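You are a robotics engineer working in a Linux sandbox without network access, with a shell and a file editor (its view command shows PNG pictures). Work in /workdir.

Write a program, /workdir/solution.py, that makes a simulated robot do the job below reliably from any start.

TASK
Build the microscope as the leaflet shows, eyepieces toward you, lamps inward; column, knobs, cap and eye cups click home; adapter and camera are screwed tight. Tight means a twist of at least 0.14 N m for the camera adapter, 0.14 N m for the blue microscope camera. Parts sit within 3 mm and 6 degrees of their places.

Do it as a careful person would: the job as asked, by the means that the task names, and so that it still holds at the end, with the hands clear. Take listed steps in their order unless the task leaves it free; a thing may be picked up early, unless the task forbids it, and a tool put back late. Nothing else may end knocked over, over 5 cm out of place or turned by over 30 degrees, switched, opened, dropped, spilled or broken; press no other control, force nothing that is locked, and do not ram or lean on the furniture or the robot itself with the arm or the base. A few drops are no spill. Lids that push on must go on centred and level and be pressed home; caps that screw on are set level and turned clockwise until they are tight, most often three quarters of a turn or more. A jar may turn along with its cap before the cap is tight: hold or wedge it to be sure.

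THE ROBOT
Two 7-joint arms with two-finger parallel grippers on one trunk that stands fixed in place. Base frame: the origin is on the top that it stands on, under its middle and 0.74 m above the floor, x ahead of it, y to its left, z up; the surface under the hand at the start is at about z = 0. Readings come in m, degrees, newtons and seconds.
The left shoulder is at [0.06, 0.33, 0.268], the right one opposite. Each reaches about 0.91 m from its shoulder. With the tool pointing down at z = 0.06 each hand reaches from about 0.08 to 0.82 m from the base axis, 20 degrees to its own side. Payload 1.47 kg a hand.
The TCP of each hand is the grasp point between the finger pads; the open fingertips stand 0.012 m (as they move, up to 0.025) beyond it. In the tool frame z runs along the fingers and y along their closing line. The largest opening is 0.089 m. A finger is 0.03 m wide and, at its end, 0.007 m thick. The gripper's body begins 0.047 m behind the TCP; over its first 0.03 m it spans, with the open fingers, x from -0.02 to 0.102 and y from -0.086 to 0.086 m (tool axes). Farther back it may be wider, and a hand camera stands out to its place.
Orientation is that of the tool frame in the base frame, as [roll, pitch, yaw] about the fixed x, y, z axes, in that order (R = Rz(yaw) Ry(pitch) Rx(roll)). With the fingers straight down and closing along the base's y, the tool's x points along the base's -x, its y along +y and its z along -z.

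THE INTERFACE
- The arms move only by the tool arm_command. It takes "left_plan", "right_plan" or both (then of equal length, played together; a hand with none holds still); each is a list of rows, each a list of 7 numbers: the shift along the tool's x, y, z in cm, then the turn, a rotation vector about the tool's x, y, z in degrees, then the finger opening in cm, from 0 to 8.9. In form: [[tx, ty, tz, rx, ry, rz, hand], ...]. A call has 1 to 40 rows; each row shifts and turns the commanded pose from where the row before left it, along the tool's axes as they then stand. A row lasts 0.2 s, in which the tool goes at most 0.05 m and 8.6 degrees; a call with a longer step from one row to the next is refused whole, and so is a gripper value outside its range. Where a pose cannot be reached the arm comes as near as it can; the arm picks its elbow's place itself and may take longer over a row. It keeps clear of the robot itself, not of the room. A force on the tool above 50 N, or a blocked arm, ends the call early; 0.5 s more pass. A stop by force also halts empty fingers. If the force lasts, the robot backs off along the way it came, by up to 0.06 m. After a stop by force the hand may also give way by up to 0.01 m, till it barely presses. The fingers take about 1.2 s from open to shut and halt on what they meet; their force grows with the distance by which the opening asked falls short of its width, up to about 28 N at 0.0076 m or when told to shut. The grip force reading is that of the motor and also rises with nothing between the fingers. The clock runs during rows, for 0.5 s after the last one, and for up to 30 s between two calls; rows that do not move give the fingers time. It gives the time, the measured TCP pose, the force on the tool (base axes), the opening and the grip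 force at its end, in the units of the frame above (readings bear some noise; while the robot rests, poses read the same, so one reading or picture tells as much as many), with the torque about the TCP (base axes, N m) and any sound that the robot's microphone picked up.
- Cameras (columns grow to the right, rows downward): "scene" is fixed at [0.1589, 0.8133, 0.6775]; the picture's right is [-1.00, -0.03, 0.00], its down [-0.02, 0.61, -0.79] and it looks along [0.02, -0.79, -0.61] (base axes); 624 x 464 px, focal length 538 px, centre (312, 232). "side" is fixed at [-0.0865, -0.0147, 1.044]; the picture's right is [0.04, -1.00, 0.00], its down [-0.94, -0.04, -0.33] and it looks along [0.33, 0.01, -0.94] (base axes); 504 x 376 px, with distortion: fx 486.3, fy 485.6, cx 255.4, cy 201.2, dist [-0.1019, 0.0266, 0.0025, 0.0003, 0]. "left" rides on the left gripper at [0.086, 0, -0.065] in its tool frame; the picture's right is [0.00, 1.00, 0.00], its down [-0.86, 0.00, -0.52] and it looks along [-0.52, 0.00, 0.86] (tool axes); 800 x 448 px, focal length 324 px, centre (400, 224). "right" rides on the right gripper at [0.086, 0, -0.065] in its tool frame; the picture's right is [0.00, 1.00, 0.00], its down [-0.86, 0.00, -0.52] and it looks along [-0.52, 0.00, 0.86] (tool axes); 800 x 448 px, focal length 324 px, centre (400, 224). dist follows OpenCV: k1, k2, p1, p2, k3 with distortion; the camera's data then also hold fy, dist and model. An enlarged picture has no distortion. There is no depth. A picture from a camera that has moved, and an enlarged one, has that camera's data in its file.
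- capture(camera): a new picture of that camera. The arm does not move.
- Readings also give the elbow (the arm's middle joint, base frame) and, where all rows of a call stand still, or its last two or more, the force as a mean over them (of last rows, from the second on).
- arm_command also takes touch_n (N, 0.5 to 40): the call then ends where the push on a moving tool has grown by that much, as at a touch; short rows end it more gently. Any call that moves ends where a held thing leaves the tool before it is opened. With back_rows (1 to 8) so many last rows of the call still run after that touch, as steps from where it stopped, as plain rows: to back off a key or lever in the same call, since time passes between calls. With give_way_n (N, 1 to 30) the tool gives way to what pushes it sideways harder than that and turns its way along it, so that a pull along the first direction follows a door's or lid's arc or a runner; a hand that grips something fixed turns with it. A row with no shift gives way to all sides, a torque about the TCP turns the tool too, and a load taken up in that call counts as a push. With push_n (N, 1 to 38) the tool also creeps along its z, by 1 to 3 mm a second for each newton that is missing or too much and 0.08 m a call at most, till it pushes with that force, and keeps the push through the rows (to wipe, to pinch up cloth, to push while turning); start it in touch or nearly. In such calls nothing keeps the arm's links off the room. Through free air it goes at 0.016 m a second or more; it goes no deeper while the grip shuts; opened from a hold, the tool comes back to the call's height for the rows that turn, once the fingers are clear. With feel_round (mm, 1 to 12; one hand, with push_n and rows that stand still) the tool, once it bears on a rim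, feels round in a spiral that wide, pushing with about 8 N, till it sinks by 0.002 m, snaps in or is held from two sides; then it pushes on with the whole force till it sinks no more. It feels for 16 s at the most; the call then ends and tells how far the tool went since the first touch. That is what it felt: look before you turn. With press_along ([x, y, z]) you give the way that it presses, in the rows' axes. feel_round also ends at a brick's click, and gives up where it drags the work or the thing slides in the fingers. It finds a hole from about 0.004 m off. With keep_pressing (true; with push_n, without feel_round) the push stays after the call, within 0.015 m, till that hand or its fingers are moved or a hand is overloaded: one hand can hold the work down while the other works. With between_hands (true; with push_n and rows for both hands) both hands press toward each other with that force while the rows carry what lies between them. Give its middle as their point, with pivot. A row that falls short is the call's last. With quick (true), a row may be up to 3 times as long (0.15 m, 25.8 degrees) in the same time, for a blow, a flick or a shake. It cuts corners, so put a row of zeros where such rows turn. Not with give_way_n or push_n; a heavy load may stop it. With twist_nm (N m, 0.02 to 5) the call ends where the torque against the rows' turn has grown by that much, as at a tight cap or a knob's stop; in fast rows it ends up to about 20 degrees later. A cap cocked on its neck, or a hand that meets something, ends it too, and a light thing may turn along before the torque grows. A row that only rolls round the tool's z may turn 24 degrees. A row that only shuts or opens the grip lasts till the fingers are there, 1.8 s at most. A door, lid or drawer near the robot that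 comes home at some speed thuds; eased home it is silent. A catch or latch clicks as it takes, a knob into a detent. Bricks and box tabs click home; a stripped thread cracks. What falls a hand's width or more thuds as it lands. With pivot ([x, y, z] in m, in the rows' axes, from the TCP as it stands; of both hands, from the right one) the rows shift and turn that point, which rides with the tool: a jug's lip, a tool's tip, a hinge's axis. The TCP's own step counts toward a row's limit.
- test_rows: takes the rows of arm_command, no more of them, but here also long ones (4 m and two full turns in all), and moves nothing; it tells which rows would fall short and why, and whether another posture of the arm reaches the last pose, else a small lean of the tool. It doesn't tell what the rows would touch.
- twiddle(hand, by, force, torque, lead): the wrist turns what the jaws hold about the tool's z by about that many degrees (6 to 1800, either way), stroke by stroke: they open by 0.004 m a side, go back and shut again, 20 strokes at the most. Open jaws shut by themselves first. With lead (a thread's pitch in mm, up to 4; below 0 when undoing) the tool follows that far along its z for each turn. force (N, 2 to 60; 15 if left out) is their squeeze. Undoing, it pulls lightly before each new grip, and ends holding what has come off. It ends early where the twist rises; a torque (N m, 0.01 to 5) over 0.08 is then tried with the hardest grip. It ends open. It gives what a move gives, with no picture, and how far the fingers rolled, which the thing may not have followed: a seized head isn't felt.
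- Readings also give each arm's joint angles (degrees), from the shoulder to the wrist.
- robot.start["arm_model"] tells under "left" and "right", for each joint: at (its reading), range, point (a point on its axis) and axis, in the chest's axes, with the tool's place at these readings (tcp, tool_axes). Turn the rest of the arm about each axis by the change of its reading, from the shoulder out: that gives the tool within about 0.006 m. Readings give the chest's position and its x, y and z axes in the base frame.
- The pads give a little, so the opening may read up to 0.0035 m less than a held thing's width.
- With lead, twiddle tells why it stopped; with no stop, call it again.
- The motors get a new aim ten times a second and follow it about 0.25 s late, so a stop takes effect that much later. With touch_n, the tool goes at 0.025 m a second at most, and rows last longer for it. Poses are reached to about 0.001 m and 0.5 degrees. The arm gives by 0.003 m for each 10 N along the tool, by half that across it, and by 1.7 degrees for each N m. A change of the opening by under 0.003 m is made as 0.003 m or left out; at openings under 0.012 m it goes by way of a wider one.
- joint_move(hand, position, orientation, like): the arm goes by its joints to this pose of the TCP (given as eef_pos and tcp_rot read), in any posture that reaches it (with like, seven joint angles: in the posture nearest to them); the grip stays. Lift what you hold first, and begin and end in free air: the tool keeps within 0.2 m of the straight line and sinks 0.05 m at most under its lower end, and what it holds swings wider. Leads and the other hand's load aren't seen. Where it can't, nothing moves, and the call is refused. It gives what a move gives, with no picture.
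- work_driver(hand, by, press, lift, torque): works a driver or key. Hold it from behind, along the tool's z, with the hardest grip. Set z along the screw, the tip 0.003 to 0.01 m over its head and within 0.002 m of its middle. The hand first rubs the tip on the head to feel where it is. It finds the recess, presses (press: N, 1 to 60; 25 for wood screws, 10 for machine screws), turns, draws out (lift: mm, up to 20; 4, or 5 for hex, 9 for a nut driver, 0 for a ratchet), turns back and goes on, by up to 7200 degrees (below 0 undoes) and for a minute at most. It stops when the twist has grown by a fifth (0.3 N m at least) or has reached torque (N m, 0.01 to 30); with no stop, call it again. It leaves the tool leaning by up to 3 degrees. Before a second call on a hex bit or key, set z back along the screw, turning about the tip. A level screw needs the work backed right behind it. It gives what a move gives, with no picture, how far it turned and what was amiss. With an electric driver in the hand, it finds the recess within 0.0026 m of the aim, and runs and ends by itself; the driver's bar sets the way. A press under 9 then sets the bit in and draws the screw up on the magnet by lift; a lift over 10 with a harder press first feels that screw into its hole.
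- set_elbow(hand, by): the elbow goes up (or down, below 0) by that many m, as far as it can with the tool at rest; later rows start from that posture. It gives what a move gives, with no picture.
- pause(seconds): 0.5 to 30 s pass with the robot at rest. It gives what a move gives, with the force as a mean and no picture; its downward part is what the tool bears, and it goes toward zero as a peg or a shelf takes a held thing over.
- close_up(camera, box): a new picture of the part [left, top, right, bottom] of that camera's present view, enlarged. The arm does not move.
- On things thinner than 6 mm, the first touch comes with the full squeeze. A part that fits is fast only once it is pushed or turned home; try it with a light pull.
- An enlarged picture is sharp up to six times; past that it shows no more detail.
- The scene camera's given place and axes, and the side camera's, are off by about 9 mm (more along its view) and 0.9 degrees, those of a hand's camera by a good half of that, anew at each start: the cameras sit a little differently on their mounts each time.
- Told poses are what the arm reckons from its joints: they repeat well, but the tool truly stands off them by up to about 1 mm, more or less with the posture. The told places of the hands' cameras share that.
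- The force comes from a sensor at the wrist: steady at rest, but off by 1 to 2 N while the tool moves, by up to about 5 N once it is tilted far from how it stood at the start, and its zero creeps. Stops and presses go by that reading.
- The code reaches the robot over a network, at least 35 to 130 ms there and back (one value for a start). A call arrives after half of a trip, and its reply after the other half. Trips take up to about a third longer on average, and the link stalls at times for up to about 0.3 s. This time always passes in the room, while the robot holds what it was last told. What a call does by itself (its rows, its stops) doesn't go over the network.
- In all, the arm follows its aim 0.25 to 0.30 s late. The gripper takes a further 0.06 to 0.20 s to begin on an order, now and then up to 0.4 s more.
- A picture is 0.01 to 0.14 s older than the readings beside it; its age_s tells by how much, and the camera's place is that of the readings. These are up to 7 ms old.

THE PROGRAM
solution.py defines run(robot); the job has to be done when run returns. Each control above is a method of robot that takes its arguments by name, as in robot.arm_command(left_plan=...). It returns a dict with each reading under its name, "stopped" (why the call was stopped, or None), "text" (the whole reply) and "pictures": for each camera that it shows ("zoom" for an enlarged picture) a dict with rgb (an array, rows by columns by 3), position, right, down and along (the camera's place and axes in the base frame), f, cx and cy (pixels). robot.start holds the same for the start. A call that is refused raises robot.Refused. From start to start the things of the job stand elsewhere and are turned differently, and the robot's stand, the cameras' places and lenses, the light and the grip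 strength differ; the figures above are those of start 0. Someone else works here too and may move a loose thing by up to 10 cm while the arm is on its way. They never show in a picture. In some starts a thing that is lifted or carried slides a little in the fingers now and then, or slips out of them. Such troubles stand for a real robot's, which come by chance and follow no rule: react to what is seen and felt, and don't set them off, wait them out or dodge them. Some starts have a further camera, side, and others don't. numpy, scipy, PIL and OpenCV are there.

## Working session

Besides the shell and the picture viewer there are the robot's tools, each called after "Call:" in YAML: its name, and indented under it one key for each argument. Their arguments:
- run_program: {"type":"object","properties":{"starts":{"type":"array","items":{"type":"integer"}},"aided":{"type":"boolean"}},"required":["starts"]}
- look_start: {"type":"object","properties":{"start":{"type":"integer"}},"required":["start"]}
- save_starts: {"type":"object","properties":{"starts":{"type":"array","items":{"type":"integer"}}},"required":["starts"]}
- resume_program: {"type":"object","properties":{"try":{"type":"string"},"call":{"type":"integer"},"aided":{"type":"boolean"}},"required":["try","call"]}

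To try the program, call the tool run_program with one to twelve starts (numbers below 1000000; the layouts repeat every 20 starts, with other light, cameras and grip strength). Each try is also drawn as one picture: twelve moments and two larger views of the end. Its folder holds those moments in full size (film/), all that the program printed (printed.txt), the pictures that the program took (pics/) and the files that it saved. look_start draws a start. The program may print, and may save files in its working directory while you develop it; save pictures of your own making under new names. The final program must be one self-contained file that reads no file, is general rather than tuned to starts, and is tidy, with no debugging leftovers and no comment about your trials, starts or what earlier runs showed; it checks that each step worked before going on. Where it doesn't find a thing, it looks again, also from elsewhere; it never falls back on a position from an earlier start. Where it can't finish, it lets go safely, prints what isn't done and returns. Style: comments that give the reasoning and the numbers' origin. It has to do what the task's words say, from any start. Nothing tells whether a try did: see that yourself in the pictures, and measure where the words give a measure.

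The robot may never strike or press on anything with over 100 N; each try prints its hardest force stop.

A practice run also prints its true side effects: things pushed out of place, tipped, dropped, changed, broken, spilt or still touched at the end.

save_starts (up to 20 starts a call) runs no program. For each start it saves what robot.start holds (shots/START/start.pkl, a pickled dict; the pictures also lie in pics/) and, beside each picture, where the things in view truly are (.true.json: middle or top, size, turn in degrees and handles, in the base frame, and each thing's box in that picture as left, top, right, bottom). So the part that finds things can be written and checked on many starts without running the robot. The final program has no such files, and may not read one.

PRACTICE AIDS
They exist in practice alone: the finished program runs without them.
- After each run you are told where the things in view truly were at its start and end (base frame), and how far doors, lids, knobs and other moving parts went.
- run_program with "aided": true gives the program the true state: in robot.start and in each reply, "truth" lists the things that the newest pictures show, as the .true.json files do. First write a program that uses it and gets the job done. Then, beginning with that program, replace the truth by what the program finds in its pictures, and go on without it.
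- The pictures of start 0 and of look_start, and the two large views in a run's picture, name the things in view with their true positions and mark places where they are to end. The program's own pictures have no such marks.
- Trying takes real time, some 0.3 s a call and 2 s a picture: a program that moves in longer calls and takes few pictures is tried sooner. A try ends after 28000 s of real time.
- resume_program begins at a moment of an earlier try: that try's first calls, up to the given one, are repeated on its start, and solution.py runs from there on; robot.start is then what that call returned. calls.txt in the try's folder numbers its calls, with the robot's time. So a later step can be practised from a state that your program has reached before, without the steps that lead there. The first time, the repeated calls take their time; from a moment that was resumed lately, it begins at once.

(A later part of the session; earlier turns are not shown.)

```bash
cd /workdir; cat src/p4_arm.py src/p5_vision.py
```

```text
# ----------------------------------------------------------------------------------------
# The arms.
# ----------------------------------------------------------------------------------------

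MAST = shift(-10, 0, 100) @ turn(y=-12)   # it rises from a post between the arms


class Kinematics:
    """One arm's chain, from the robot's own arm model. It serves to choose postures: left to
    itself the arm lets its elbow drift outward, and nothing keeps that off the walls."""

    def __init__(self, model, chest):
        self.zero = np.array(model["at"], float)
        self.range = np.array(model["range"], float)
        self.points = apply(chest, 1000 * np.array(model["point"]))
        axes = np.array(model["axis"], float) @ chest[:3, :3].T
        self.axes = axes / norm(axes)[:, None]
        tool = shift(*(1000 * np.array(model["tcp"])))
        tool[:3, :3] = Rotation.from_matrix(np.array(model["tool_axes"]).T).as_matrix()
        self.tool = chest @ tool
        self.shoulder = self.points[0]
        self.side = np.sign(self.shoulder[1])
        self.neighbour = np.full((1, 3), np.inf)   # the other arm's bones, as it is parked

    def forward(self, joints):
        """The tool's pose, and a point and the direction of each joint's axis."""
        pose, points, axes = np.eye(4), [], []
        for point, axis, angle in zip(self.points, self.axes, joints - self.zero):
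            points.append(apply(pose, point))
            axes.append(pose[:3, :3] @ axis)
            step = turn(*(axis * angle))
            step[:3, 3] = point - step[:3, :3] @ point
            pose = pose @ step
        return pose @ self.tool, np.array(points), np.array(axes)

    def solve(self, goal, seed):
        """Joint angles for this pose, with the upper arm's roll kept as in seed; or None."""
        joints, free = np.array(seed, float), [0, 1, 3, 4, 5, 6]
        for _ in range(40):
            pose, points, axes = self.forward(joints)
            # A radian counts like 200 mm, about the hand's length.
            error = np.r_[goal[:3, 3] - pose[:3, 3], 200 * np.radians(untwist(goal @ inv(pose))[3:])]
            if norm(error) < 0.2:
                joints = np.where(self.range[:, 0] < -170, wrap(joints), joints)
                inside = (joints > self.range[:, 0] + 1) & (joints < self.range[:, 1] - 1)
                return joints if inside.all() else None
            rates = np.vstack([np.cross(axes, pose[:3, 3] - points).T, 200 * axes.T])[:, free]
            step = np.degrees(np.linalg.solve(rates.T @ rates + 25 * np.eye(6), rates.T @ error))
            joints[free] += step * min(1, 25 / np.abs(step).max())
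        return None

    def bones(self, joints):
        """Points along the middle of the arm, from its foot to the hand's palm and toward its camera."""
        pose, points, _ = self.forward(joints)
        corners = [self.shoulder * (1, 1, 0), *points[[1, 3, 5, 6]], *apply(pose, [(0, 0, -60), (45, 0, -75)])]
        return np.vstack([np.linspace(a, b, 8) for a, b in zip(corners, corners[1:])])

    def stroke(self, joints):
        """How far the last joint can still turn the tool clockwise."""
        return self.range[6, 1] - joints[6] * np.sign(self.axes[6] @ self.tool[:3, 2])

    def overreach(self, joints):
        """How far the arm goes beyond the room that it has: toward the mast between the arms, or
        toward the wall close by on the right. The forearm sticks out 100 mm along the elbow's axis."""
        _, points, axes = self.forward(joints)
        to_mast = 125 - norm(apply(inv(MAST), self.bones(joints))[:, :2]).min()
        to_wall = self.shoulder[1] - points[3, 1] + 100 * (abs(axes[3, 1]) - 1)
        return max(to_mast, to_wall if self.side < 0 else to_mast)

    def strain(self, joints):
        """How ill a posture suits: joints near their ends, links (some 130 mm thick) near the
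        other arm or the room, or an upper arm that leans far back, from where swings are refused."""
        room = np.minimum(joints - self.range[:, 0], self.range[:, 1] - joints)
        too_near = [220 - norm(self.bones(joints)[:, None] - self.neighbour).min(),
                    200 - norm(self.forward(joints)[1][3, :2]), 3 * (self.overreach(joints) + 5)]
        return (4 * np.sum(np.clip(1 - room / 25, 0, None) ** 2) + np.sum((np.clip(too_near, 0, None) / 15) ** 2)
                + (joints[2] / 60) ** 2 + (min(0, joints[1] + 55) / 8) ** 2)

    def posture(self, goals):
        """The best posture that reaches all of these poses one after the other:
        (its strain, the joint angles at each), or None."""
        reach = goals[0][:2, 3] - self.shoulder[:2]
        bearing = np.degrees(np.arctan2(reach[1], reach[0])) * self.axes[0, 2]
        best = None
        for roll in (0, -20, 20, -40, 40):
            joints = np.array([bearing - roll, -10, roll, 130, 0, 55, 0.0])
            pose, _, axes = self.forward(joints)
            joints[6] = wrap(heading(goals[0]) - heading(pose)) * np.sign(axes[6, 2])
            found = []
            for goal in goals:
                joints = self.solve(goal, joints)
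                if joints is None or joints[5] < 5:   # the wrist stays bent the usual way
                    break
                found.append(joints)
            else:
                if np.abs(np.diff(found + found[-1:], axis=0)).max() < 90:
                    strain = max(self.strain(joints) for joints in found)
                    if best is None or strain < best[0]:
                        best = strain, found
        return best


class Link:
    """The robot, its latest readings, and all that it has heard."""

    def __init__(self, robot):
        self.robot, self.readings, self.sounds = robot, dict(robot.start), []

    def call(self, control, **arguments):
        try:
            reply = getattr(self.robot, control)(**arguments)
        except self.robot.Refused as refusal:
            raise Failure(f"{control} was refused: {refusal}") from None
        self.readings.update(reply)
        self.sounds += re.findall("snap|pop|thud", str(reply.get("heard")))
        return reply


class Hand:
    def __init__(self, link, name):
        self.link, self.name = link, name
        chest = shift(*(1000 * np.array(link.readings["chest position"])))
        chest[:3, :3] = np.array(link.readings["chest axes"]).T
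        self.chain = Kinematics(link.readings["arm_model"][name], chest)
        picture = link.readings["pictures"][name]
        self.focal, self.half = picture["f"], np.array([picture["cx"], picture["cy"]])
        self.opening = WIDE_OPEN     # what the fingers were last told
        self.mount = MOUNT           # its camera in the tool frame, till that is measured
        self.zoom = 1.0              # the true focal length over the told one, likewise
        self.offsets = [np.zeros(3)]   # by how much its readings stood off its camera's
        self.part, self.hold = None, None   # what it holds, and that part's pose in the tool frame
        self.slipped = False         # whether that part may be gone
        self.steadying = False       # whether it has hold of the column
        self.idle = None             # the force that it read before it took hold there
        self.way_out = []            # the poses that lead back out of a narrow place
        self.white = None            # the table's colour in its camera

    def reading(self, key):
        return np.array(self.link.readings[f"{self.name}_{key}"], float)

    @property
    def pose(self):
        pose = shift(*(1000 * self.reading("eef_pos") - np.median(self.offsets[-9:], axis=0)))
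        pose[:3, :3] = Rotation.from_euler("xyz", self.reading("tcp_rot"), degrees=True).as_matrix()
        return pose

    @property
    def width(self):
        return 1000 * float(self.reading("gripper_width"))

    @property
    def joints(self):
        return self.reading("joint angles")

    @property
    def force(self):
        return self.reading("contact_force")

    def rows(self, steps):
        return [[*map(float, np.r_[step[:3] / 10, step[3:]]), self.opening / 10] for step in np.array(steps, float)]

    def outcome(self, reply):
        """Why a move was stopped, if it was."""
        stopped = reply["stopped"]
        if self.part and stopped and "left the tool" in stopped:
            self.slipped = True
            raise Failure("it slipped in the fingers")
        return stopped

    def send(self, steps, **options):
        """Plays steps (six numbers each, in the tool's axes). Gives why they were stopped, if they were."""
        rows = self.rows(steps)
        for first in range(0, len(rows), 40):
            stopped = self.outcome(self.link.call("arm_command", **{f"{self.name}_plan": rows[first:first + 40]}, **options))
            if stopped:
                return stopped
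        return None

    def nudge(self, way, lengths, **options):
        """Goes along a way given in the base frame, by rows of these lengths."""
        along = self.pose[:3, :3].T @ way
        return self.send([np.r_[along * length, 0, 0, 0] for length in [*lengths, 0, 0]], **options)

    def rest(self, rows=3, **options):
        return self.send(np.zeros((rows, 6)), **options)

    def pushing(self, way, force):
        """The options that keep up a push along a way given in the base frame."""
        return {"push_n": float(force), "press_along": (self.pose[:3, :3].T @ way).tolist()}

    def move(self, *goals, stride=30.0, **options):
        """Goes along straight lines through these poses. The steps count from the measured
        pose, so the arm's steady lag behind its aim drops out."""
        steps, pose = [], self.pose
        for goal in goals:
            way = untwist(inv(pose) @ goal)
            count = int(max(norm(way[:3]) / stride, norm(way[3:5]) / 6, norm(way[3:]) / 8)) + 1
            along = [pose @ twist(way * i / count) for i in range(count + 1)]
            steps += [untwist(inv(a) @ b) for a, b in zip(along, along[1:])]
            pose = goal
        return self.send(steps + [np.zeros(6)] * 2, **options)

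    def reach(self, *goals, **options):
        """A move through free air that has to arrive."""
        stopped = self.move(*goals, **options)
        if stopped and "left the tool" in stopped:   # so it's told, too, of empty fingers that come off rubber
            stopped = self.move(goals[-1], **options)
        miss = untwist(inv(goals[-1]) @ self.pose)
        if stopped or norm(miss[:3]) > 8 or norm(miss[3:]) > 4:
            raise Failure(f"the {self.name} hand fell {norm(miss[:3]):.0f} mm short")

    def creep(self, goal, way, calls=5):
        """Comes along a way to a pose close by. The joints stick a little, so a move ends up to
        1 mm off; each of these calls takes up most of what the last one has missed."""
        for left in range(calls, 0, -1):
            miss = goal[:3, 3] - self.pose[:3, 3]
            ahead = miss @ way * way
            if self.nudge(ahead / left + 0.7 * (miss - ahead), [0.5, 0.5], touch_n=4):
                return

    def bear(self, load, idle, give):
        """Leans on something that it has hold of with this force, where that gives by so many mm a newton."""
        for _ in range(8):
            missing = load - (idle - self.force)
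            if norm(missing) < 0.3 / give + 0.3:   # the joints stick, and then slip by about 0.5 mm
                return
            self.nudge(missing / norm(missing), [min(1.5, 0.8 * give * norm(missing))])

    def withdraw(self):
        """Goes back out into free air; warily while it holds something, which may have stuck."""
        if self.steadying:
            self.bear(np.zeros(3), self.idle, 0.22)
            self.grip(self.width + 20)
            self.steadying = False
        while self.way_out:
            self.reach(self.way_out[0], **({"stride": 4, "touch_n": 15} if self.part else {}))
            del self.way_out[0]

    def swing(self, goal, joints):
        """Goes to a pose by the joints. Gives False if the robot refuses that."""
        angles = Rotation.from_matrix(goal[:3, :3]).as_euler("xyz", degrees=True)
        try:
            reply = self.link.call("joint_move", hand=self.name, position=(goal[:3, 3] / 1000).tolist(),
                                   orientation=angles.tolist(), like=joints.tolist())
        except Failure:
            return False
        if self.outcome(reply):
            raise Failure(f"the {self.name} arm was stopped on its way ({reply['stopped']})")
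        return True

    def grip(self, opening):
        self.opening = float(np.clip(opening, 0, WIDE_OPEN))
        return self.rest(1)

    def look(self, points=None):
        """A picture; where points are given, one enlarged to the part that holds them."""
        if points is None:
            picture = self.link.call("capture", camera=self.name)["pictures"][self.name]
        else:
            seen = apply(inv(self.pose @ self.mount), points)
            pixels = np.clip(seen[:, :2] / np.maximum(seen[:, 2:], 1) * self.focal, -self.half, self.half)
            low, high = pixels.min(0), pixels.max(0)
            half = self.half * np.clip(((high - low) / self.half).max() / 2 + 0.05, 1 / 6, 1)   # sharp up to 6 times
            middle = self.half + np.clip((low + high) / 2, half - self.half, self.half - half)
            box = [int(round(side)) for side in (*(middle - half), *(middle + half))]
            picture = self.link.call("close_up", camera=self.name, box=box)["pictures"]["zoom"]
        shot = Shot(picture, self)
        if points is None:
            self.white = shot.brightest()
        shot.white = self.white
        self.offsets.append(1000 * self.reading("eef_pos") - shot.tool[:3, 3])
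        return shot

# ----------------------------------------------------------------------------------------
# Pictures. A thing is measured by laying its model's edges on those in the picture.
# ----------------------------------------------------------------------------------------


class View:
    """What a hand's camera has before it, with the tool at some pose."""

    def __init__(self, hand, tool):
        self.hand, self.width, self.tool = hand, hand.width, tool
        self.in_front = [(fingers(self.width), tool)]
        if hand.part:
            self.in_front.append((hand.part.kind.model, tool @ hand.hold))
        self.told_focal, self.centre, self.size = hand.focal, hand.half, 2 * hand.half

    @property
    def focal(self):
        return self.told_focal * self.hand.zoom

    @property
    def camera(self):
        return self.tool @ self.hand.mount

    def pixels(self, points):
        """Where points given in the camera's frame appear."""
        return points[..., :2] / np.maximum(points[..., 2:], 1) * self.focal + self.centre

    def outline(self, model, pose, others=(), spacing=1.5):
        """The edge points of the model that should show, with their directions. The pose
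        is in the camera's frame; others are (model, pose) pairs that may hide them."""
        points, ways = model.outline(inv(pose)[:3, 3], spacing)
        pixels = self.pixels(apply(pose, points))
        seen = ((pixels > 4) & (pixels < self.size - 5)).all(-1)
        in_front = [body for body in self.in_front if model.solids and body[0] is not model]
        for other, place in [*others, *in_front]:
            back = inv(place) @ self.camera
            seen[seen] = ~other.hides(back[:3, 3], apply(back @ pose, points[seen]), -0.7)
        return points[seen], ways[seen]


class Shot(View):
    """A picture from a hand's camera, and how the hand stood when it was taken."""

    def __init__(self, picture, hand):
        super().__init__(hand, tool_behind(picture))
        self.told_focal = picture["f"]
        self.centre = np.array([picture["cx"], picture["cy"]]) - 0.5
        # In logarithms an edge is as strong in shadow as in light; the 20 quiets the grain in black.
        self.image = cv2.GaussianBlur(np.log(picture["rgb"].astype(np.float32) + 20), (0, 0), 0.8)
        self.size = np.array(self.image.shape[1::-1])
        self.white = None

    def brightest(self):
        """The table fills much of any wide picture, and so tells what white is in this light."""
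        light = self.image.mean(2)
        low, high = np.percentile(light, (75, 95))
        return self.image[(light >= low) & (light <= high)].mean(0)

    def tones(self):
        """For each tone, the pixels that have it. The trays are blue and have no tone."""
        red, green, blue = cv2.split(self.image - self.white)
        neutral = np.abs(blue - red) < 0.3
        return {DARK: neutral & (green < -0.7), PALE: neutral & (green > -0.8), SHINY: neutral,
                BLUE: blue - green > 0.36, GOLD: red - blue > 0.3}

    def clear(self):
        """The pixels that neither the fingers nor what they hold cover."""
        mask = np.ones(self.size[::-1], np.uint8)
        for model, pose in self.in_front:
            for shape in model.solids:
                pixels = self.pixels(apply(inv(self.camera) @ pose @ shape.at, shape.skin(8)))
                cv2.fillConvexPoly(mask, cv2.convexHull(np.round(pixels).astype(np.int32)), 0)
        return mask

    def normals(self, pose, points, ways):
        along = self.pixels(apply(pose, points + 0.1 * ways)) - self.pixels(apply(pose, points))
        return along[:, ::-1] * (-1, 1) / (norm(along)[:, None] + 1e-12)

    def edges_near(self, pixels, normals, reach):
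        """Looks across each expected edge, up to reach pixels each way. Gives how far off the
        likeliest edge lies, and its strength, which is zero where there is none."""
        reach = max(2, int(reach))
        offsets = np.arange(-reach - 2, reach + 3)
        profile = 0
        for slide in (-3, -1.5, 0, 1.5, 3):   # a mean along the edge, against the grain
            spots = (pixels + slide * normals[:, ::-1] * (1, -1))[:, None] + offsets[:, None] * normals[:, None]
            profile += cv2.remap(self.image, spots.astype(np.float32), None, cv2.INTER_LINEAR,
                                 borderMode=cv2.BORDER_REPLICATE) / 5
        slope = norm(profile[:, 2:] - profile[:, :-2])
        before, here, after, offsets = slope[:, :-2], slope[:, 1:-1], slope[:, 2:], offsets[2:-2]
        peaks = (here >= before) & (here >= after) & (here > 0.07)   # grain stays under 0.07
        merit = peaks * np.minimum(here, 0.5) * np.exp(-(offsets / reach) ** 2)
        best = np.arange(len(pixels)), merit.argmax(1)
        fine = 0.5 * (before - after)[best] / np.minimum((before - 2 * here + after)[best], -1e-6)
        return offsets[best[1]] + np.clip(fine, -0.5, 0.5), peaks[best] * np.minimum(here[best] / 0.4, 1)


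def fit(views, spread, reaches):
    """Finds the numbers that lay models' edges on those of pictures.

    Each view is (shot, model, place, others); place(numbers) is the model's pose in the
    camera's frame. The numbers are expected within spread of zero, and the edges within each
    of the reaches (mm) in turn. Gives the numbers and the share of the edges that were met."""
    spread = np.array(spread, float)
    numbers, met = np.zeros(len(spread)), []
    for reach in reaches:
        matches, met = [], []
        for shot, model, place, others in views:
            pose = place(numbers)
            points, ways = shot.outline(model, pose, others)
            if len(points) > 5:
                seen = apply(pose, points)
                scale = shot.focal / np.median(seen[:, 2])   # pixels to a mm
                pixels, normals = shot.pixels(seen), shot.normals(pose, points, ways)
                offsets, strength = shot.edges_near(pixels, normals, reach * scale)
                matches.append((shot, place, points, pixels + offsets[:, None] * normals, normals / scale, strength))
                met.append((strength > 0) & (np.abs(offsets) < max(0.4 * scale, 1)))
        if not matches:
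            return numbers, 0.0

        def misses(trial):
            return np.concatenate([((shot.pixels(apply(place(trial), points)) - found) * normals).sum(1)
                                   for shot, place, points, found, normals, _ in matches])

        # Points on one edge err alike, so a view counts as some 20 readings, each good to 0.15 mm.
        trust = np.concatenate([match[-1] * min(1, 20 / (match[-1].sum() + 1)) for match in matches]) / 0.15 ** 2
        miss = misses(numbers)
        rates = np.array([misses(numbers + 0.01 * unit) - miss for unit in np.eye(len(spread))]).T / 0.01
        step = np.zeros(len(spread))
        for _ in range(12):
            weighted = rates.T * trust / (1 + ((miss + rates @ step) / (reach / 4)) ** 2)
            step = -np.linalg.solve(weighted @ rates + np.diag(spread ** -2), weighted @ miss + numbers / spread ** 2)
        numbers = numbers + step
    return numbers, np.concatenate(met).mean()


def refine(model, pose, shots, frame, spread, others=(), reaches=(3, 2, 1, 0.5, 0.5)):
    """A thing's pose by these shots, and the share of its edges that were met. The spread is
    six numbers: how far it may be shifted along the frame's axes, and turned about them."""
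    def moved(numbers):
        return frame @ twist(numbers) @ inv(frame) @ pose

    views = [(shot, model, lambda numbers, back=inv(shot.camera): back @ moved(numbers), others) for shot in shots]
    numbers, met = fit(views, spread, reaches)
    return moved(numbers), met
```

```bash
cd /workdir; cat src/p6_search.py src/p7_bench.py
```

```text
def finger_edges(opening):
    """Each finger's outline as the camera sees it: its back, its tip, and its pad's end and far side."""
    tip, pad = fingertip(opening), opening / 2
    strokes = [((15.55, pad + 7.05, tip - 3), (15.55, pad + 7.05, tip - 16)),
               ((14.95, pad + 2, tip - 0.6), (14.95, pad + 6, tip - 0.6)),
               ((-12, pad, tip), (12, pad, tip)),
               ((-15.25, pad, tip - 5), (-15.25, pad, tip - 32))]
    return Model(*[Stroke(*np.multiply(ends, (1, side, 1))) for ends in strokes for side in (1, -1)])


def finger_views(shots, back):
    """Views of the fingers for a fit. back(numbers) is the tool's pose in the camera's frame."""
    return [(shot, finger_edges(shot.width), back, ()) for shot in shots]


def rough_mount(shots):
    """Where the camera truly sits in the tool frame, by the fingers in these shots. It may be
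    a centimetre off its told place, so the fit starts from many guesses."""
    def fitted(guess):
        views = finger_views(shots, lambda numbers: inv(guess @ twist(numbers)))
        numbers, met = fit(views, (5, 5, 8, 0.2, 0.2, 0.2), (5, 3, 2, 1, 1))
        return guess @ twist(numbers), met

    guesses = [MOUNT @ shift(*offset) for offset in itertools.product((-5, 0, 5), (-5, 0, 5), (-8, 0, 8))]
    return max(map(fitted, guesses), key=lambda found: found[1])[0]


def fine_mount(finger_shots, base_shots, base):
    """The same more closely: the fingers tell the camera's place, and the base, seen from all round and
    from near and far, tells which way it looks and its zoom. Gives the share of the edges met as well."""
    mount = rough_mount(finger_shots)

    def back(numbers):
        return np.diag([1 + numbers[6], 1 + numbers[6], 1, 1]) @ inv(mount @ twist(numbers[:6]))

    base_views = [(shot, BASE.model, lambda numbers, at=inv(shot.tool) @ base: back(numbers) @ at @ twist(numbers[7:]), ())
                  for shot in base_shots]
    numbers, met = fit(finger_views(finger_shots, back) + base_views,
                       (2, 2, 2, 1, 1, 1, 0.01, 5, 5, 0.5, 0.1, 0.1, 2), (4, 3, 2, 1, 0.5, 0.5))
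    return mount @ twist(numbers[:6]), 1 + numbers[6], met


class Overview:
    """Several wide shots laid over each other as level slices through the room. An edge stands
    out only in the slice at its true height, which tells tall things from flat ones and from print."""
    CELL, BORDER = 1.5, 115   # the border, in cells, is as wide as the largest thing reaches

    def __init__(self, shots):
        self.shots, self.slices = shots, {}
        eyes = np.array([shot.camera[:2, 3] for shot in shots])
        self.low = eyes.min(0) - 200   # what lies farther from under the camera is seen too slanted
        self.size = tuple(int(side / self.CELL) for side in np.ptp(eyes, axis=0) + 400)
        self.clear = [shot.clear() for shot in shots]

    def slice(self, z, tone=None):
        """How much of a tone there is at height z, or else the edges there. Each is a vector at
        twice its angle, so that either side may be the darker one, and of length 1 if it's clear."""
        if (z, tone) not in self.slices:
            total, count = 0, 0.3
            grid = shift(*self.low, z) @ np.diag([self.CELL, self.CELL, 1, 1])
            for shot, clear in zip(self.shots, self.clear):
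                lens = np.c_[shot.focal * np.eye(3, 2), np.r_[shot.centre, 1]]
                warp = lens @ (inv(shot.camera) @ grid)[:3, [0, 1, 3]]
                image, seen = (cv2.warpPerspective(layer.astype(np.float32), warp, self.size,
                                                   flags=cv2.INTER_LINEAR | cv2.WARP_INVERSE_MAP)
                               for layer in (shot.image if tone is None else shot.tones[tone], clear))
                seen = cv2.erode(seen, np.ones((5, 5)))
                if tone is None:
                    dx, dy = (cv2.Sobel(image, -1, *order, scale=1 / 8) for order in ((1, 0), (0, 1)))
                    image = np.array([(dy * dy - dx * dx).sum(2), -2 * (dx * dy).sum(2)])
                    image /= (dx * dx + dy * dy).sum(2) + 0.05 ** 2
                total, count = total + image * seen, count + seen
            self.slices[z, tone] = np.pad((total / count).reshape(-1, *self.size[::-1]), [(0, 0)] + [(self.BORDER,) * 2] * 2)
        return self.slices[z, tone]

    def guesses(self, model, rest, repeat):
        """Yields (score, the share of its top that has the right tone, pose) for a thing that
        rests like this on the level, the likeliest first."""
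        above = apply(inv(rest), (0, 0, 1e4))
        edges, ways = model.outline(above, 2.0)
        edges, ways = apply(rest, edges), ways @ rest[:3, :3].T
        edges = [(point, way) for point, way in zip(edges, ways) if abs(way[2]) < 0.9]
        edges, faces = edges[::len(edges) // 120 + 1], []
        for shape in model.solids:
            points = apply(shape.at, shape.skin(3))
            points = points[~model.hides(above, points + 1.5 * above / norm(above), -1)]
            if shape.tone is not None:   # small shapes get more than their share: they tell the way round
                faces += [(point, shape.tone) for point in apply(rest, points[::int(len(points) ** 0.5) + 1])]
        reach = max(norm(point[:2]) for point, _ in edges)
        count = int(np.ceil(repeat / min(np.degrees(5 / reach), 15))) or 1   # its rim moves 5 mm at most
        best, turns, toned = np.zeros((3, *self.size[::-1]), np.float32)
        for yaw in np.arange(count) * repeat / count:
            spin, (shape, colour) = turn(z=yaw), np.zeros((2, *best.shape), np.float32)

            def add(total, point, tone, weights):
                x, y = np.round(apply(spin, point)[:2] / self.CELL).astype(int) + self.BORDER
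                # Slices lie 8 mm apart: then shots from 130 mm apart agree within a cell.
                for layer, weight in zip(self.slice(8 * round(point[2] / 8), tone), weights):
                    cv2.scaleAdd(layer[y:y + self.size[1], x:x + self.size[0]], weight, total, total)

            for point, way in edges:
                angle = 2 * (np.arctan2(way[1], way[0]) + np.radians(yaw))
                add(shape, point, None, np.array([np.cos(angle), np.sin(angle)]) / len(edges))
            for point, tone in faces:
                add(colour, point, tone, [1 / len(faces)])
            better = shape * colour > best
            best[better], turns[better], toned[better] = (shape * colour)[better], yaw, colour[better]
        peaks = np.argwhere((best == cv2.dilate(best, np.ones((9, 9)))) & (best > 0.05))
        for row, column in peaks[np.argsort(-best[tuple(peaks.T)])]:
            place = self.low + self.CELL * np.array([column, row])
            yield best[row, column], toned[row, column], shift(*place) @ turn(z=turns[row, column]) @ rest

    def matches(self, kind, others, count, levels):
        """Yields (the share of edges met, that of the right tone, pose) for where a thing may stand,
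        or may have fallen on one of these levels."""
        model, skin = kind.model, kind.model.skin(5)

        def likeliest(rest, number):
            guesses = self.guesses(model, rest, kind.repeat if abs(rest[2, 2]) > 0.999 else 360)
            return list(itertools.islice((g for g in guesses if clearance(apply(g[2], skin), others) > -4), number))

        def refined(pose, *more):
            return refine(model, pose, self.shots, shift(*apply(pose, model.middle)), *more)

        for _, toned, pose in likeliest(shift(z=kind.stand), 6 + 2 * count):
            hiding = others + [(kind.holder, pose)] if kind.holder else others
            pose, met = refined(pose, (3, 3, 1.5, 0.01, 0.01, 5), hiding, (4, 2, 1.5))
            pose[2, 3] = kind.stand   # its height is known better than it's seen from so far
            yield met, toned, pose
        fallen = [guess for level in levels for rest in kind.rests(level) for guess in likeliest(rest, 2)]
        for _, toned, pose in sorted(fallen, key=lambda guess: -guess[0])[:25]:
            pose, met = refined(pose, (4, 4, 4, 12, 12, 12), others, (6, 4, 3, 2, 1.5, 1))
            if apply(pose, skin)[:, 2].min() > -3:
                yield 0.9 * met, toned, pose   # with six numbers free, a fit meets more by chance

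    def find(self, kind, others, count=1, levels=()):
        """The poses of up to so many things of this kind, apart from the others.
        True matches score 0.5 or more, and chance ones stay under 0.4."""
        skin, found = kind.model.skin(5), []
        for met, toned, pose in sorted(self.matches(kind, others, count, levels), key=lambda m: -m[0] * min(m[1], 0.8)):
            apart = clearance(apply(pose, skin), [(kind.model, other) for other in found]) > -2
            if apart and met * min(toned / 0.6, 1) > 0.42:
                found.append(pose)
        return found[:count]


# ----------------------------------------------------------------------------------------
# The bench: what stands where, as far as it has been seen, and moves that keep clear of it.
# ----------------------------------------------------------------------------------------

TABLE = (Model(Box(1400, 2000, (-50, 0))), np.eye(4))
POST = (Model(Box((-120, 80), 110, (0, 120)), Round(25, (0, 700), at=MAST)), np.eye(4))
ARM_FOOT = Model(Round(75, (0, 330)))
UNSEEN = (Model(Box((150, 440), 1400, (0, 190))), np.eye(4))   # no part stands higher than the column
LEAFLET = Model(Box((0, 100), 1400, (0, 300), at=turn(y=30)))  # it leans back, 200 mm behind the stage

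# High and to the side, where an idle hand leaves the whole bench to the other one.
PARKED = {"left": shift(300, 620, 350) @ facing_down(50), "right": shift(430, -360, 400) @ facing_down(0)}
# Shots straight down from over these spots cover what both hands can reach, each place twice.
SWEEP = np.array([(340, 400), (270, 310), (340, 220), (270, 120), (330, 0), (270, -90), (340, -180), (270, -270)])


def spots_round(pose):
    return np.clip(pose[:2, 3] + np.array([(40, -70), (-40, 0), (40, 70)]), (230, -300), (400, 450))


LEVEL = (3, 3, 0.01, 0.01, 0.01, 2)   # the spread of a thing that can only have slid on the table
SURE = 0.4   # a thing is there if this share of its edges is met; chance meets about a quarter


class Thing:
    def __init__(self, kind):
        self.kind = kind
        self.pose = None      # None while it's lost or in a hand
        self.last = None      # where it was lost
        self.laid = None      # where it was laid out
        self.source = None    # where it is to be put back, if it can't be fitted
        self.seat = None      # the seat that it has been left in, well or badly
        self.parent = None    # what it has been built on
        self.turned = None    # how it is to be turned in its seat
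        self.chances = 0      # how often it may yet miss that, before it's put back

    @property
    def up(self):
        """The way by which a hand comes to it and leaves it."""
        return self.pose[:3, 2] if self.seat else UP

    @property
    def fallen(self):
        return not self.seat and (lean(self.pose) > 10 or abs(self.pose[2, 3] - self.kind.stand) > 10)

    @property
    def grasps(self):
        return self.kind.pinches(tuple(self.pose[2, :3].round(2))) if self.fallen else self.kind.grasps

    def lose(self, last):
        self.pose, self.seat, self.last = None, None, last


class Bench:
    def __init__(self, robot):
        self.link = Link(robot)
        self.hands = [Hand(self.link, name) for name in PARKED]
        self.things = [Thing(kind) for kind in KIT]
        self.base = self.things[0]
        self.fixtures = [UNSEEN, POST] + [(ARM_FOOT, shift(*hand.chain.shoulder[:2])) for hand in self.hands]
        for hand in self.hands:
            other = self.other(hand)
            hand.chain.neighbour = other.chain.bones(other.chain.posture([PARKED[other.name]])[1][0])

    def other(self, hand):
        return self.hands[hand is self.hands[0]]

    def bodies(self, but=None):
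        return self.fixtures + [(thing.kind.model, thing.pose) for thing in self.things
                                if thing.pose is not None and thing is not but]

    def place(self, thing, pose):
        """Notes where a thing is now. What is built on it has gone along."""
        for child in self.things:
            if child.parent is thing:
                self.place(child, pose @ inv(thing.pose) @ child.pose)
        thing.pose = pose

    # --- Moving about ---

    def bulk(self, hand):
        """Points all over the hand and what it holds, in the tool frame."""
        load = [apply(hand.hold, hand.part.kind.model.skin(10))] if hand.part else []
        return np.vstack([fingers(hand.width).skin(12), palm(hand.width).skin(20), *load])

    def obstacles(self, hand):
        other = self.other(hand)
        return self.bodies() + [TABLE, (palm(other.width), other.pose), (fingers(other.width), other.pose)]

    def room_at(self, hand, pose, beside=()):
        return clearance(apply(pose, self.bulk(hand)), [*self.obstacles(hand), *beside], 40)

    def routes(self, hand, goal, joints, margin):
        """Yields free ways to a pose, the shortest first: (how far to rise, swings, how far to sink).
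        A swing goes by the joints, so it's followed here in steps of 4 degrees."""
        chain, other, bulk, start = hand.chain, self.other(hand), self.bulk(hand), hand.pose
        bodies, bones = self.obstacles(hand), other.chain.bones(other.joints)
        apart = min(140 + margin, *[norm(chain.bones(end)[:, None] - bones).min() - 10 for end in (hand.joints, joints)])
        beyond = max(3, chain.overreach(hand.joints) + 1)

        def free(first, last):
            ends = [chain.forward(angles)[0][:3, 3] for angles in (first, last)]
            for share in np.linspace(0, 1, int(np.abs(last - first).max() / 4) + 3):
                angles = first + share * (last - first)
                pose = chain.forward(angles)[0]
                # The robot refuses a swing that strays 200 mm from the straight line or sinks 50 mm.
                if (norm(pose[:3, 3] - ends[0] - share * (ends[1] - ends[0])) > 160
                        or pose[2, 3] < min(ends[0][2], ends[1][2]) - 35
                        or norm(chain.bones(angles)[:, None] - bones).min() < apart or chain.overreach(angles) > beyond
                        or clearance(apply(pose, bulk), bodies, margin) < margin):
                    return False
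            return True

        def stops_over(pose, seed):
            stops = {rise: chain.solve(shift(z=rise) @ pose, seed) for rise in range(0, 360, 40)}
            return {rise: angles for rise, angles in stops.items() if angles is not None and free(angles, angles)}

        def effort(route):
            rise, bow, sink = route
            return rise + sink + 40 * (rise > 0) + 40 * (sink > 0) + (80 + sum(bow) if bow else 0)

        firsts, lasts = stops_over(start, hand.joints), stops_over(goal, joints)
        bows = (None, (0, 0), (0, 80), (100, 40), (0, 160))   # a stop halfway, so far ahead and up
        for rise, bow, sink in sorted(itertools.product(firsts, bows, lasts), key=effort):
            swings = [(shift(z=sink) @ goal, lasts[sink])]
            if bow:
                halfway = (firsts[rise] + lasts[sink]) / 2
                pose = chain.forward(halfway)[0]
                pose[:3, 3] = (start[:3, 3] + goal[:3, 3]) / 2 + (bow[0], 0, 0)
                pose[2, 3] = max(start[2, 3] + rise, goal[2, 3] + sink) + bow[1]
                swings.insert(0, (pose, chain.solve(pose, halfway)))
            stops = [firsts[rise]] + [angles for _, angles in swings]
            if stops[1] is not None and all(map(free, stops, stops[1:])):
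                yield rise, swings, sink

    def travel(self, hand, goal, *onward):
        """Takes the hand to a pose, in a posture from which it can go on through the onward ones;
        by way of where it parks, if there's no other way."""
        def goes(*poses):
            posture = hand.chain.posture(poses)
            if posture is None:
                raise Failure(f"the {hand.name} hand can't reach there")
            # The robot may refuse a route that looks free here. Then a longer one is tried, or a narrower.
            for margin, passed in ((22, 0), (22, 2), (22, 5), (8, 0), (8, 3)):
                routes = self.routes(hand, poses[0], posture[1][0], margin)
                for rise, swings, sink in itertools.islice(routes, passed, passed + 1):
                    if rise:
                        hand.reach(shift(z=rise) @ hand.pose)
                    if all(hand.swing(*swing) for swing in swings):
                        if sink:
                            hand.reach(poses[0])
                        return True
            return False

        hand.withdraw()
        if not (goes(goal, *onward) or goes(PARKED[hand.name]) and goes(goal, *onward)):
            raise Failure(f"no free way for the {hand.name} hand")

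    def park(self, hand):
        if norm(hand.pose[:3, 3] - PARKED[hand.name][:3, 3]) > 10:
            self.travel(hand, PARKED[hand.name])

    # --- Finding things ---

    def sweep(self, spots, area=None):
        """Shots straight down over these spots, from as low as the hand can pass there.
        They are wide, or else enlarged to the points of an area."""
        shots = []
        for x, y in spots:
            holding = [hand for hand in self.hands if hand.part]
            hand = holding[0] if holding else self.hands[int(y < 60)]
            hand.withdraw()
            self.park(self.other(hand))
            if not holding and hand.opening < WIDE_OPEN:   # shut fingers hide the middle of the picture
                hand.grip(WIDE_OPEN)
            for height, yaw in itertools.product((380, 440, 500), (90, 45, 0, -45)):
                pose = shift(x, y, height) @ facing_down(yaw * hand.chain.side - 90) @ inv(MOUNT)
                posture = hand.chain.posture([pose])
                if posture and posture[0] < 5 and self.room_at(hand, pose) > 30:
                    self.travel(hand, pose)
                    shots.append(hand.look(area))
                    break
        return shots

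    def calibrate(self, hand, wide_shots):
        """Measures where the hand's camera sits, by these shots and more from three sides of the stage."""
        self.park(self.other(hand))
        of_base, of_fingers = [shot for shot in wide_shots if shot.hand is hand], []
        for turned, opening in ((-110, 20), (0, 50), (110, WIDE_OPEN)):
            hand.grip(opening)
            self.travel(hand, shift(*apply(self.base.pose, (30, 0, 225))) @ facing_down(turned - 50 * hand.chain.side))
            of_base.append(hand.look(apply(self.base.pose, BASE.model.skin(20) * 0.7)))
            of_fingers.append(hand.look(apply(hand.pose, finger_edges(opening).outline(np.zeros(3), 5)[0] * 1.2)))
        hand.mount, hand.zoom, met = fine_mount(of_fingers, of_base, self.base.pose)
        if met < 0.5:
            raise Failure(f"the {hand.name} hand's camera couldn't be checked against its fingers")

    def survey(self):
        """Finds the base, checks both cameras on it, and then finds the whole kit."""
        for offset in (0, 40):
            shots = self.sweep(SWEEP + offset)
            for hand in self.hands:
                hand.mount = rough_mount([shot for shot in shots if shot.hand is hand])
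            found = Overview(shots).find(BASE, [])
            if found:
                break
        else:
            raise Failure("the microscope's base isn't to be seen")
        self.base.pose = found[0]
        self.fixtures.append((LEAFLET, shift(self.base.pose[0, 3] + 200)))
        for hand in self.hands[::-1]:
            self.calibrate(hand, shots)
        self.fixtures = [body for body in self.fixtures if body is not UNSEEN]
        self.measure(self.base, shots, self.base.pose, LEVEL)
        self.spot(self.things, shots)
        self.search(self.things, [SWEEP + 40, SWEEP - 40])
        for thing in self.things:
            thing.laid = thing.pose
            if thing.kind.holder:
                self.fixtures.append((thing.kind.holder, thing.pose))

    def spot(self, things, shots, levels=()):
        """Looks in these shots for those of the things that are lost: standing, or fallen on these levels."""
        lost = [thing for thing in things if thing.pose is None]
        view = Overview(shots) if shots else None
        for kind, alike in itertools.groupby(lost if view else (), lambda thing: thing.kind):
            alike = list(alike)
            others = [body for body in self.bodies() if body[0] is not kind.holder]
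            for thing, pose in zip(alike, view.find(kind, others, len(alike), levels)):
                thing.pose = kind.righted(pose)

    def search(self, things, rounds, levels=()):
        """Looks from one set of spots after the other, till none of these things is lost."""
        for spots in rounds:
            if any(thing.pose is None for thing in things):
                self.spot(things, self.sweep(spots), levels)
        lost = [thing.kind.name for thing in things if thing.pose is None]
        if lost:
            raise DeadEnd(f"not to be seen: {', '.join(lost)}")

    def look_round(self, thing, pose):
        """Looks closely at where a thing may have got to from this pose. Gives whether it's there."""
        near_base = norm(pose[:2, 3] - apply(self.base.pose, BASE.model.middle)[:2]) < 200
        shots = self.sweep(spots_round(pose), points_round((*pose[:2, 3], 0), 130))
        self.spot([thing], shots, [TRAY, BASE.stand] if near_base else [TRAY])
        return thing.pose is not None

    def find_again(self, thing):
        """Searches for a thing that isn't where it was: nearby first, and then everywhere."""
        if not self.look_round(thing, thing.last):
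            self.search([thing], [SWEEP, SWEEP + 40], [TRAY, BASE.stand])
            seen, thing.pose = thing.pose, None
            if not self.look_round(thing, seen):   # a wide picture hardly tells which way up it lies
                thing.pose = seen

    def in_view(self, thing, view):
        """The points on a thing's edges, 1.5 mm apart, that show in a view."""
        return apply(thing.pose, view.outline(thing.kind.model, inv(view.camera) @ thing.pose, self.bodies(thing))[0])

    def measure(self, thing, shots, frame, spread):
        """Measures a thing anew, near where it was. Gives False if it should show there and doesn't."""
        if sum(len(self.in_view(thing, shot)) for shot in shots) < 25:
            return True
        start = thing.pose

        def fitted(pose):
            return refine(thing.kind.model, pose, shots, pose @ inv(start) @ frame, spread, self.bodies(thing))

        # One fit draws it in from some 3 mm or 3 degrees off. Clips and head turn freely in their seats.
        guesses = [shift(*offset) @ start for offset in ((5, 0), (-5, 0), (0, 5), (0, -5))]
        if thing.kind in (CLIP, HEAD):
            guesses += [start @ turn(z=angle * sense) for angle in range(5, 40, 5) for sense in (1, -1)]
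        best, met = fitted(start)
        for guess in [*guesses, None]:   # the best of them is taken further in the end
            if met < 0.85:
                pose, pose_met = fitted(best if guess is None else guess)
                if pose_met > met + 0.05:
                    best, met = pose, pose_met
        if met > SURE:
            self.place(thing, best)
        return met > SURE

    def viewpoint(self, hand, thing, pose, spot, beside):
        """This pose, or one beside it if the fingers or their load hide the thing's edges round this spot."""
        options = []
        for offset in ((0, 0, 0), (0, 50, 0), (0, -50, 0), (-50, 0, 0), (0, 80, 0), (0, -80, 0)):
            tool = shift(*(pose[:3, :3] @ offset)[:2]) @ pose
            posture = hand.chain.posture([tool, pose])
            if not any(offset) or posture and posture[0] < 8 and self.room_at(hand, tool, beside) > 15:
                options.append((np.sum(norm(self.in_view(thing, View(hand, tool)) - spot) < 60), tool))
        most = max(count for count, _ in options)
        return next(tool for count, tool in options if count >= 0.75 * most)
```

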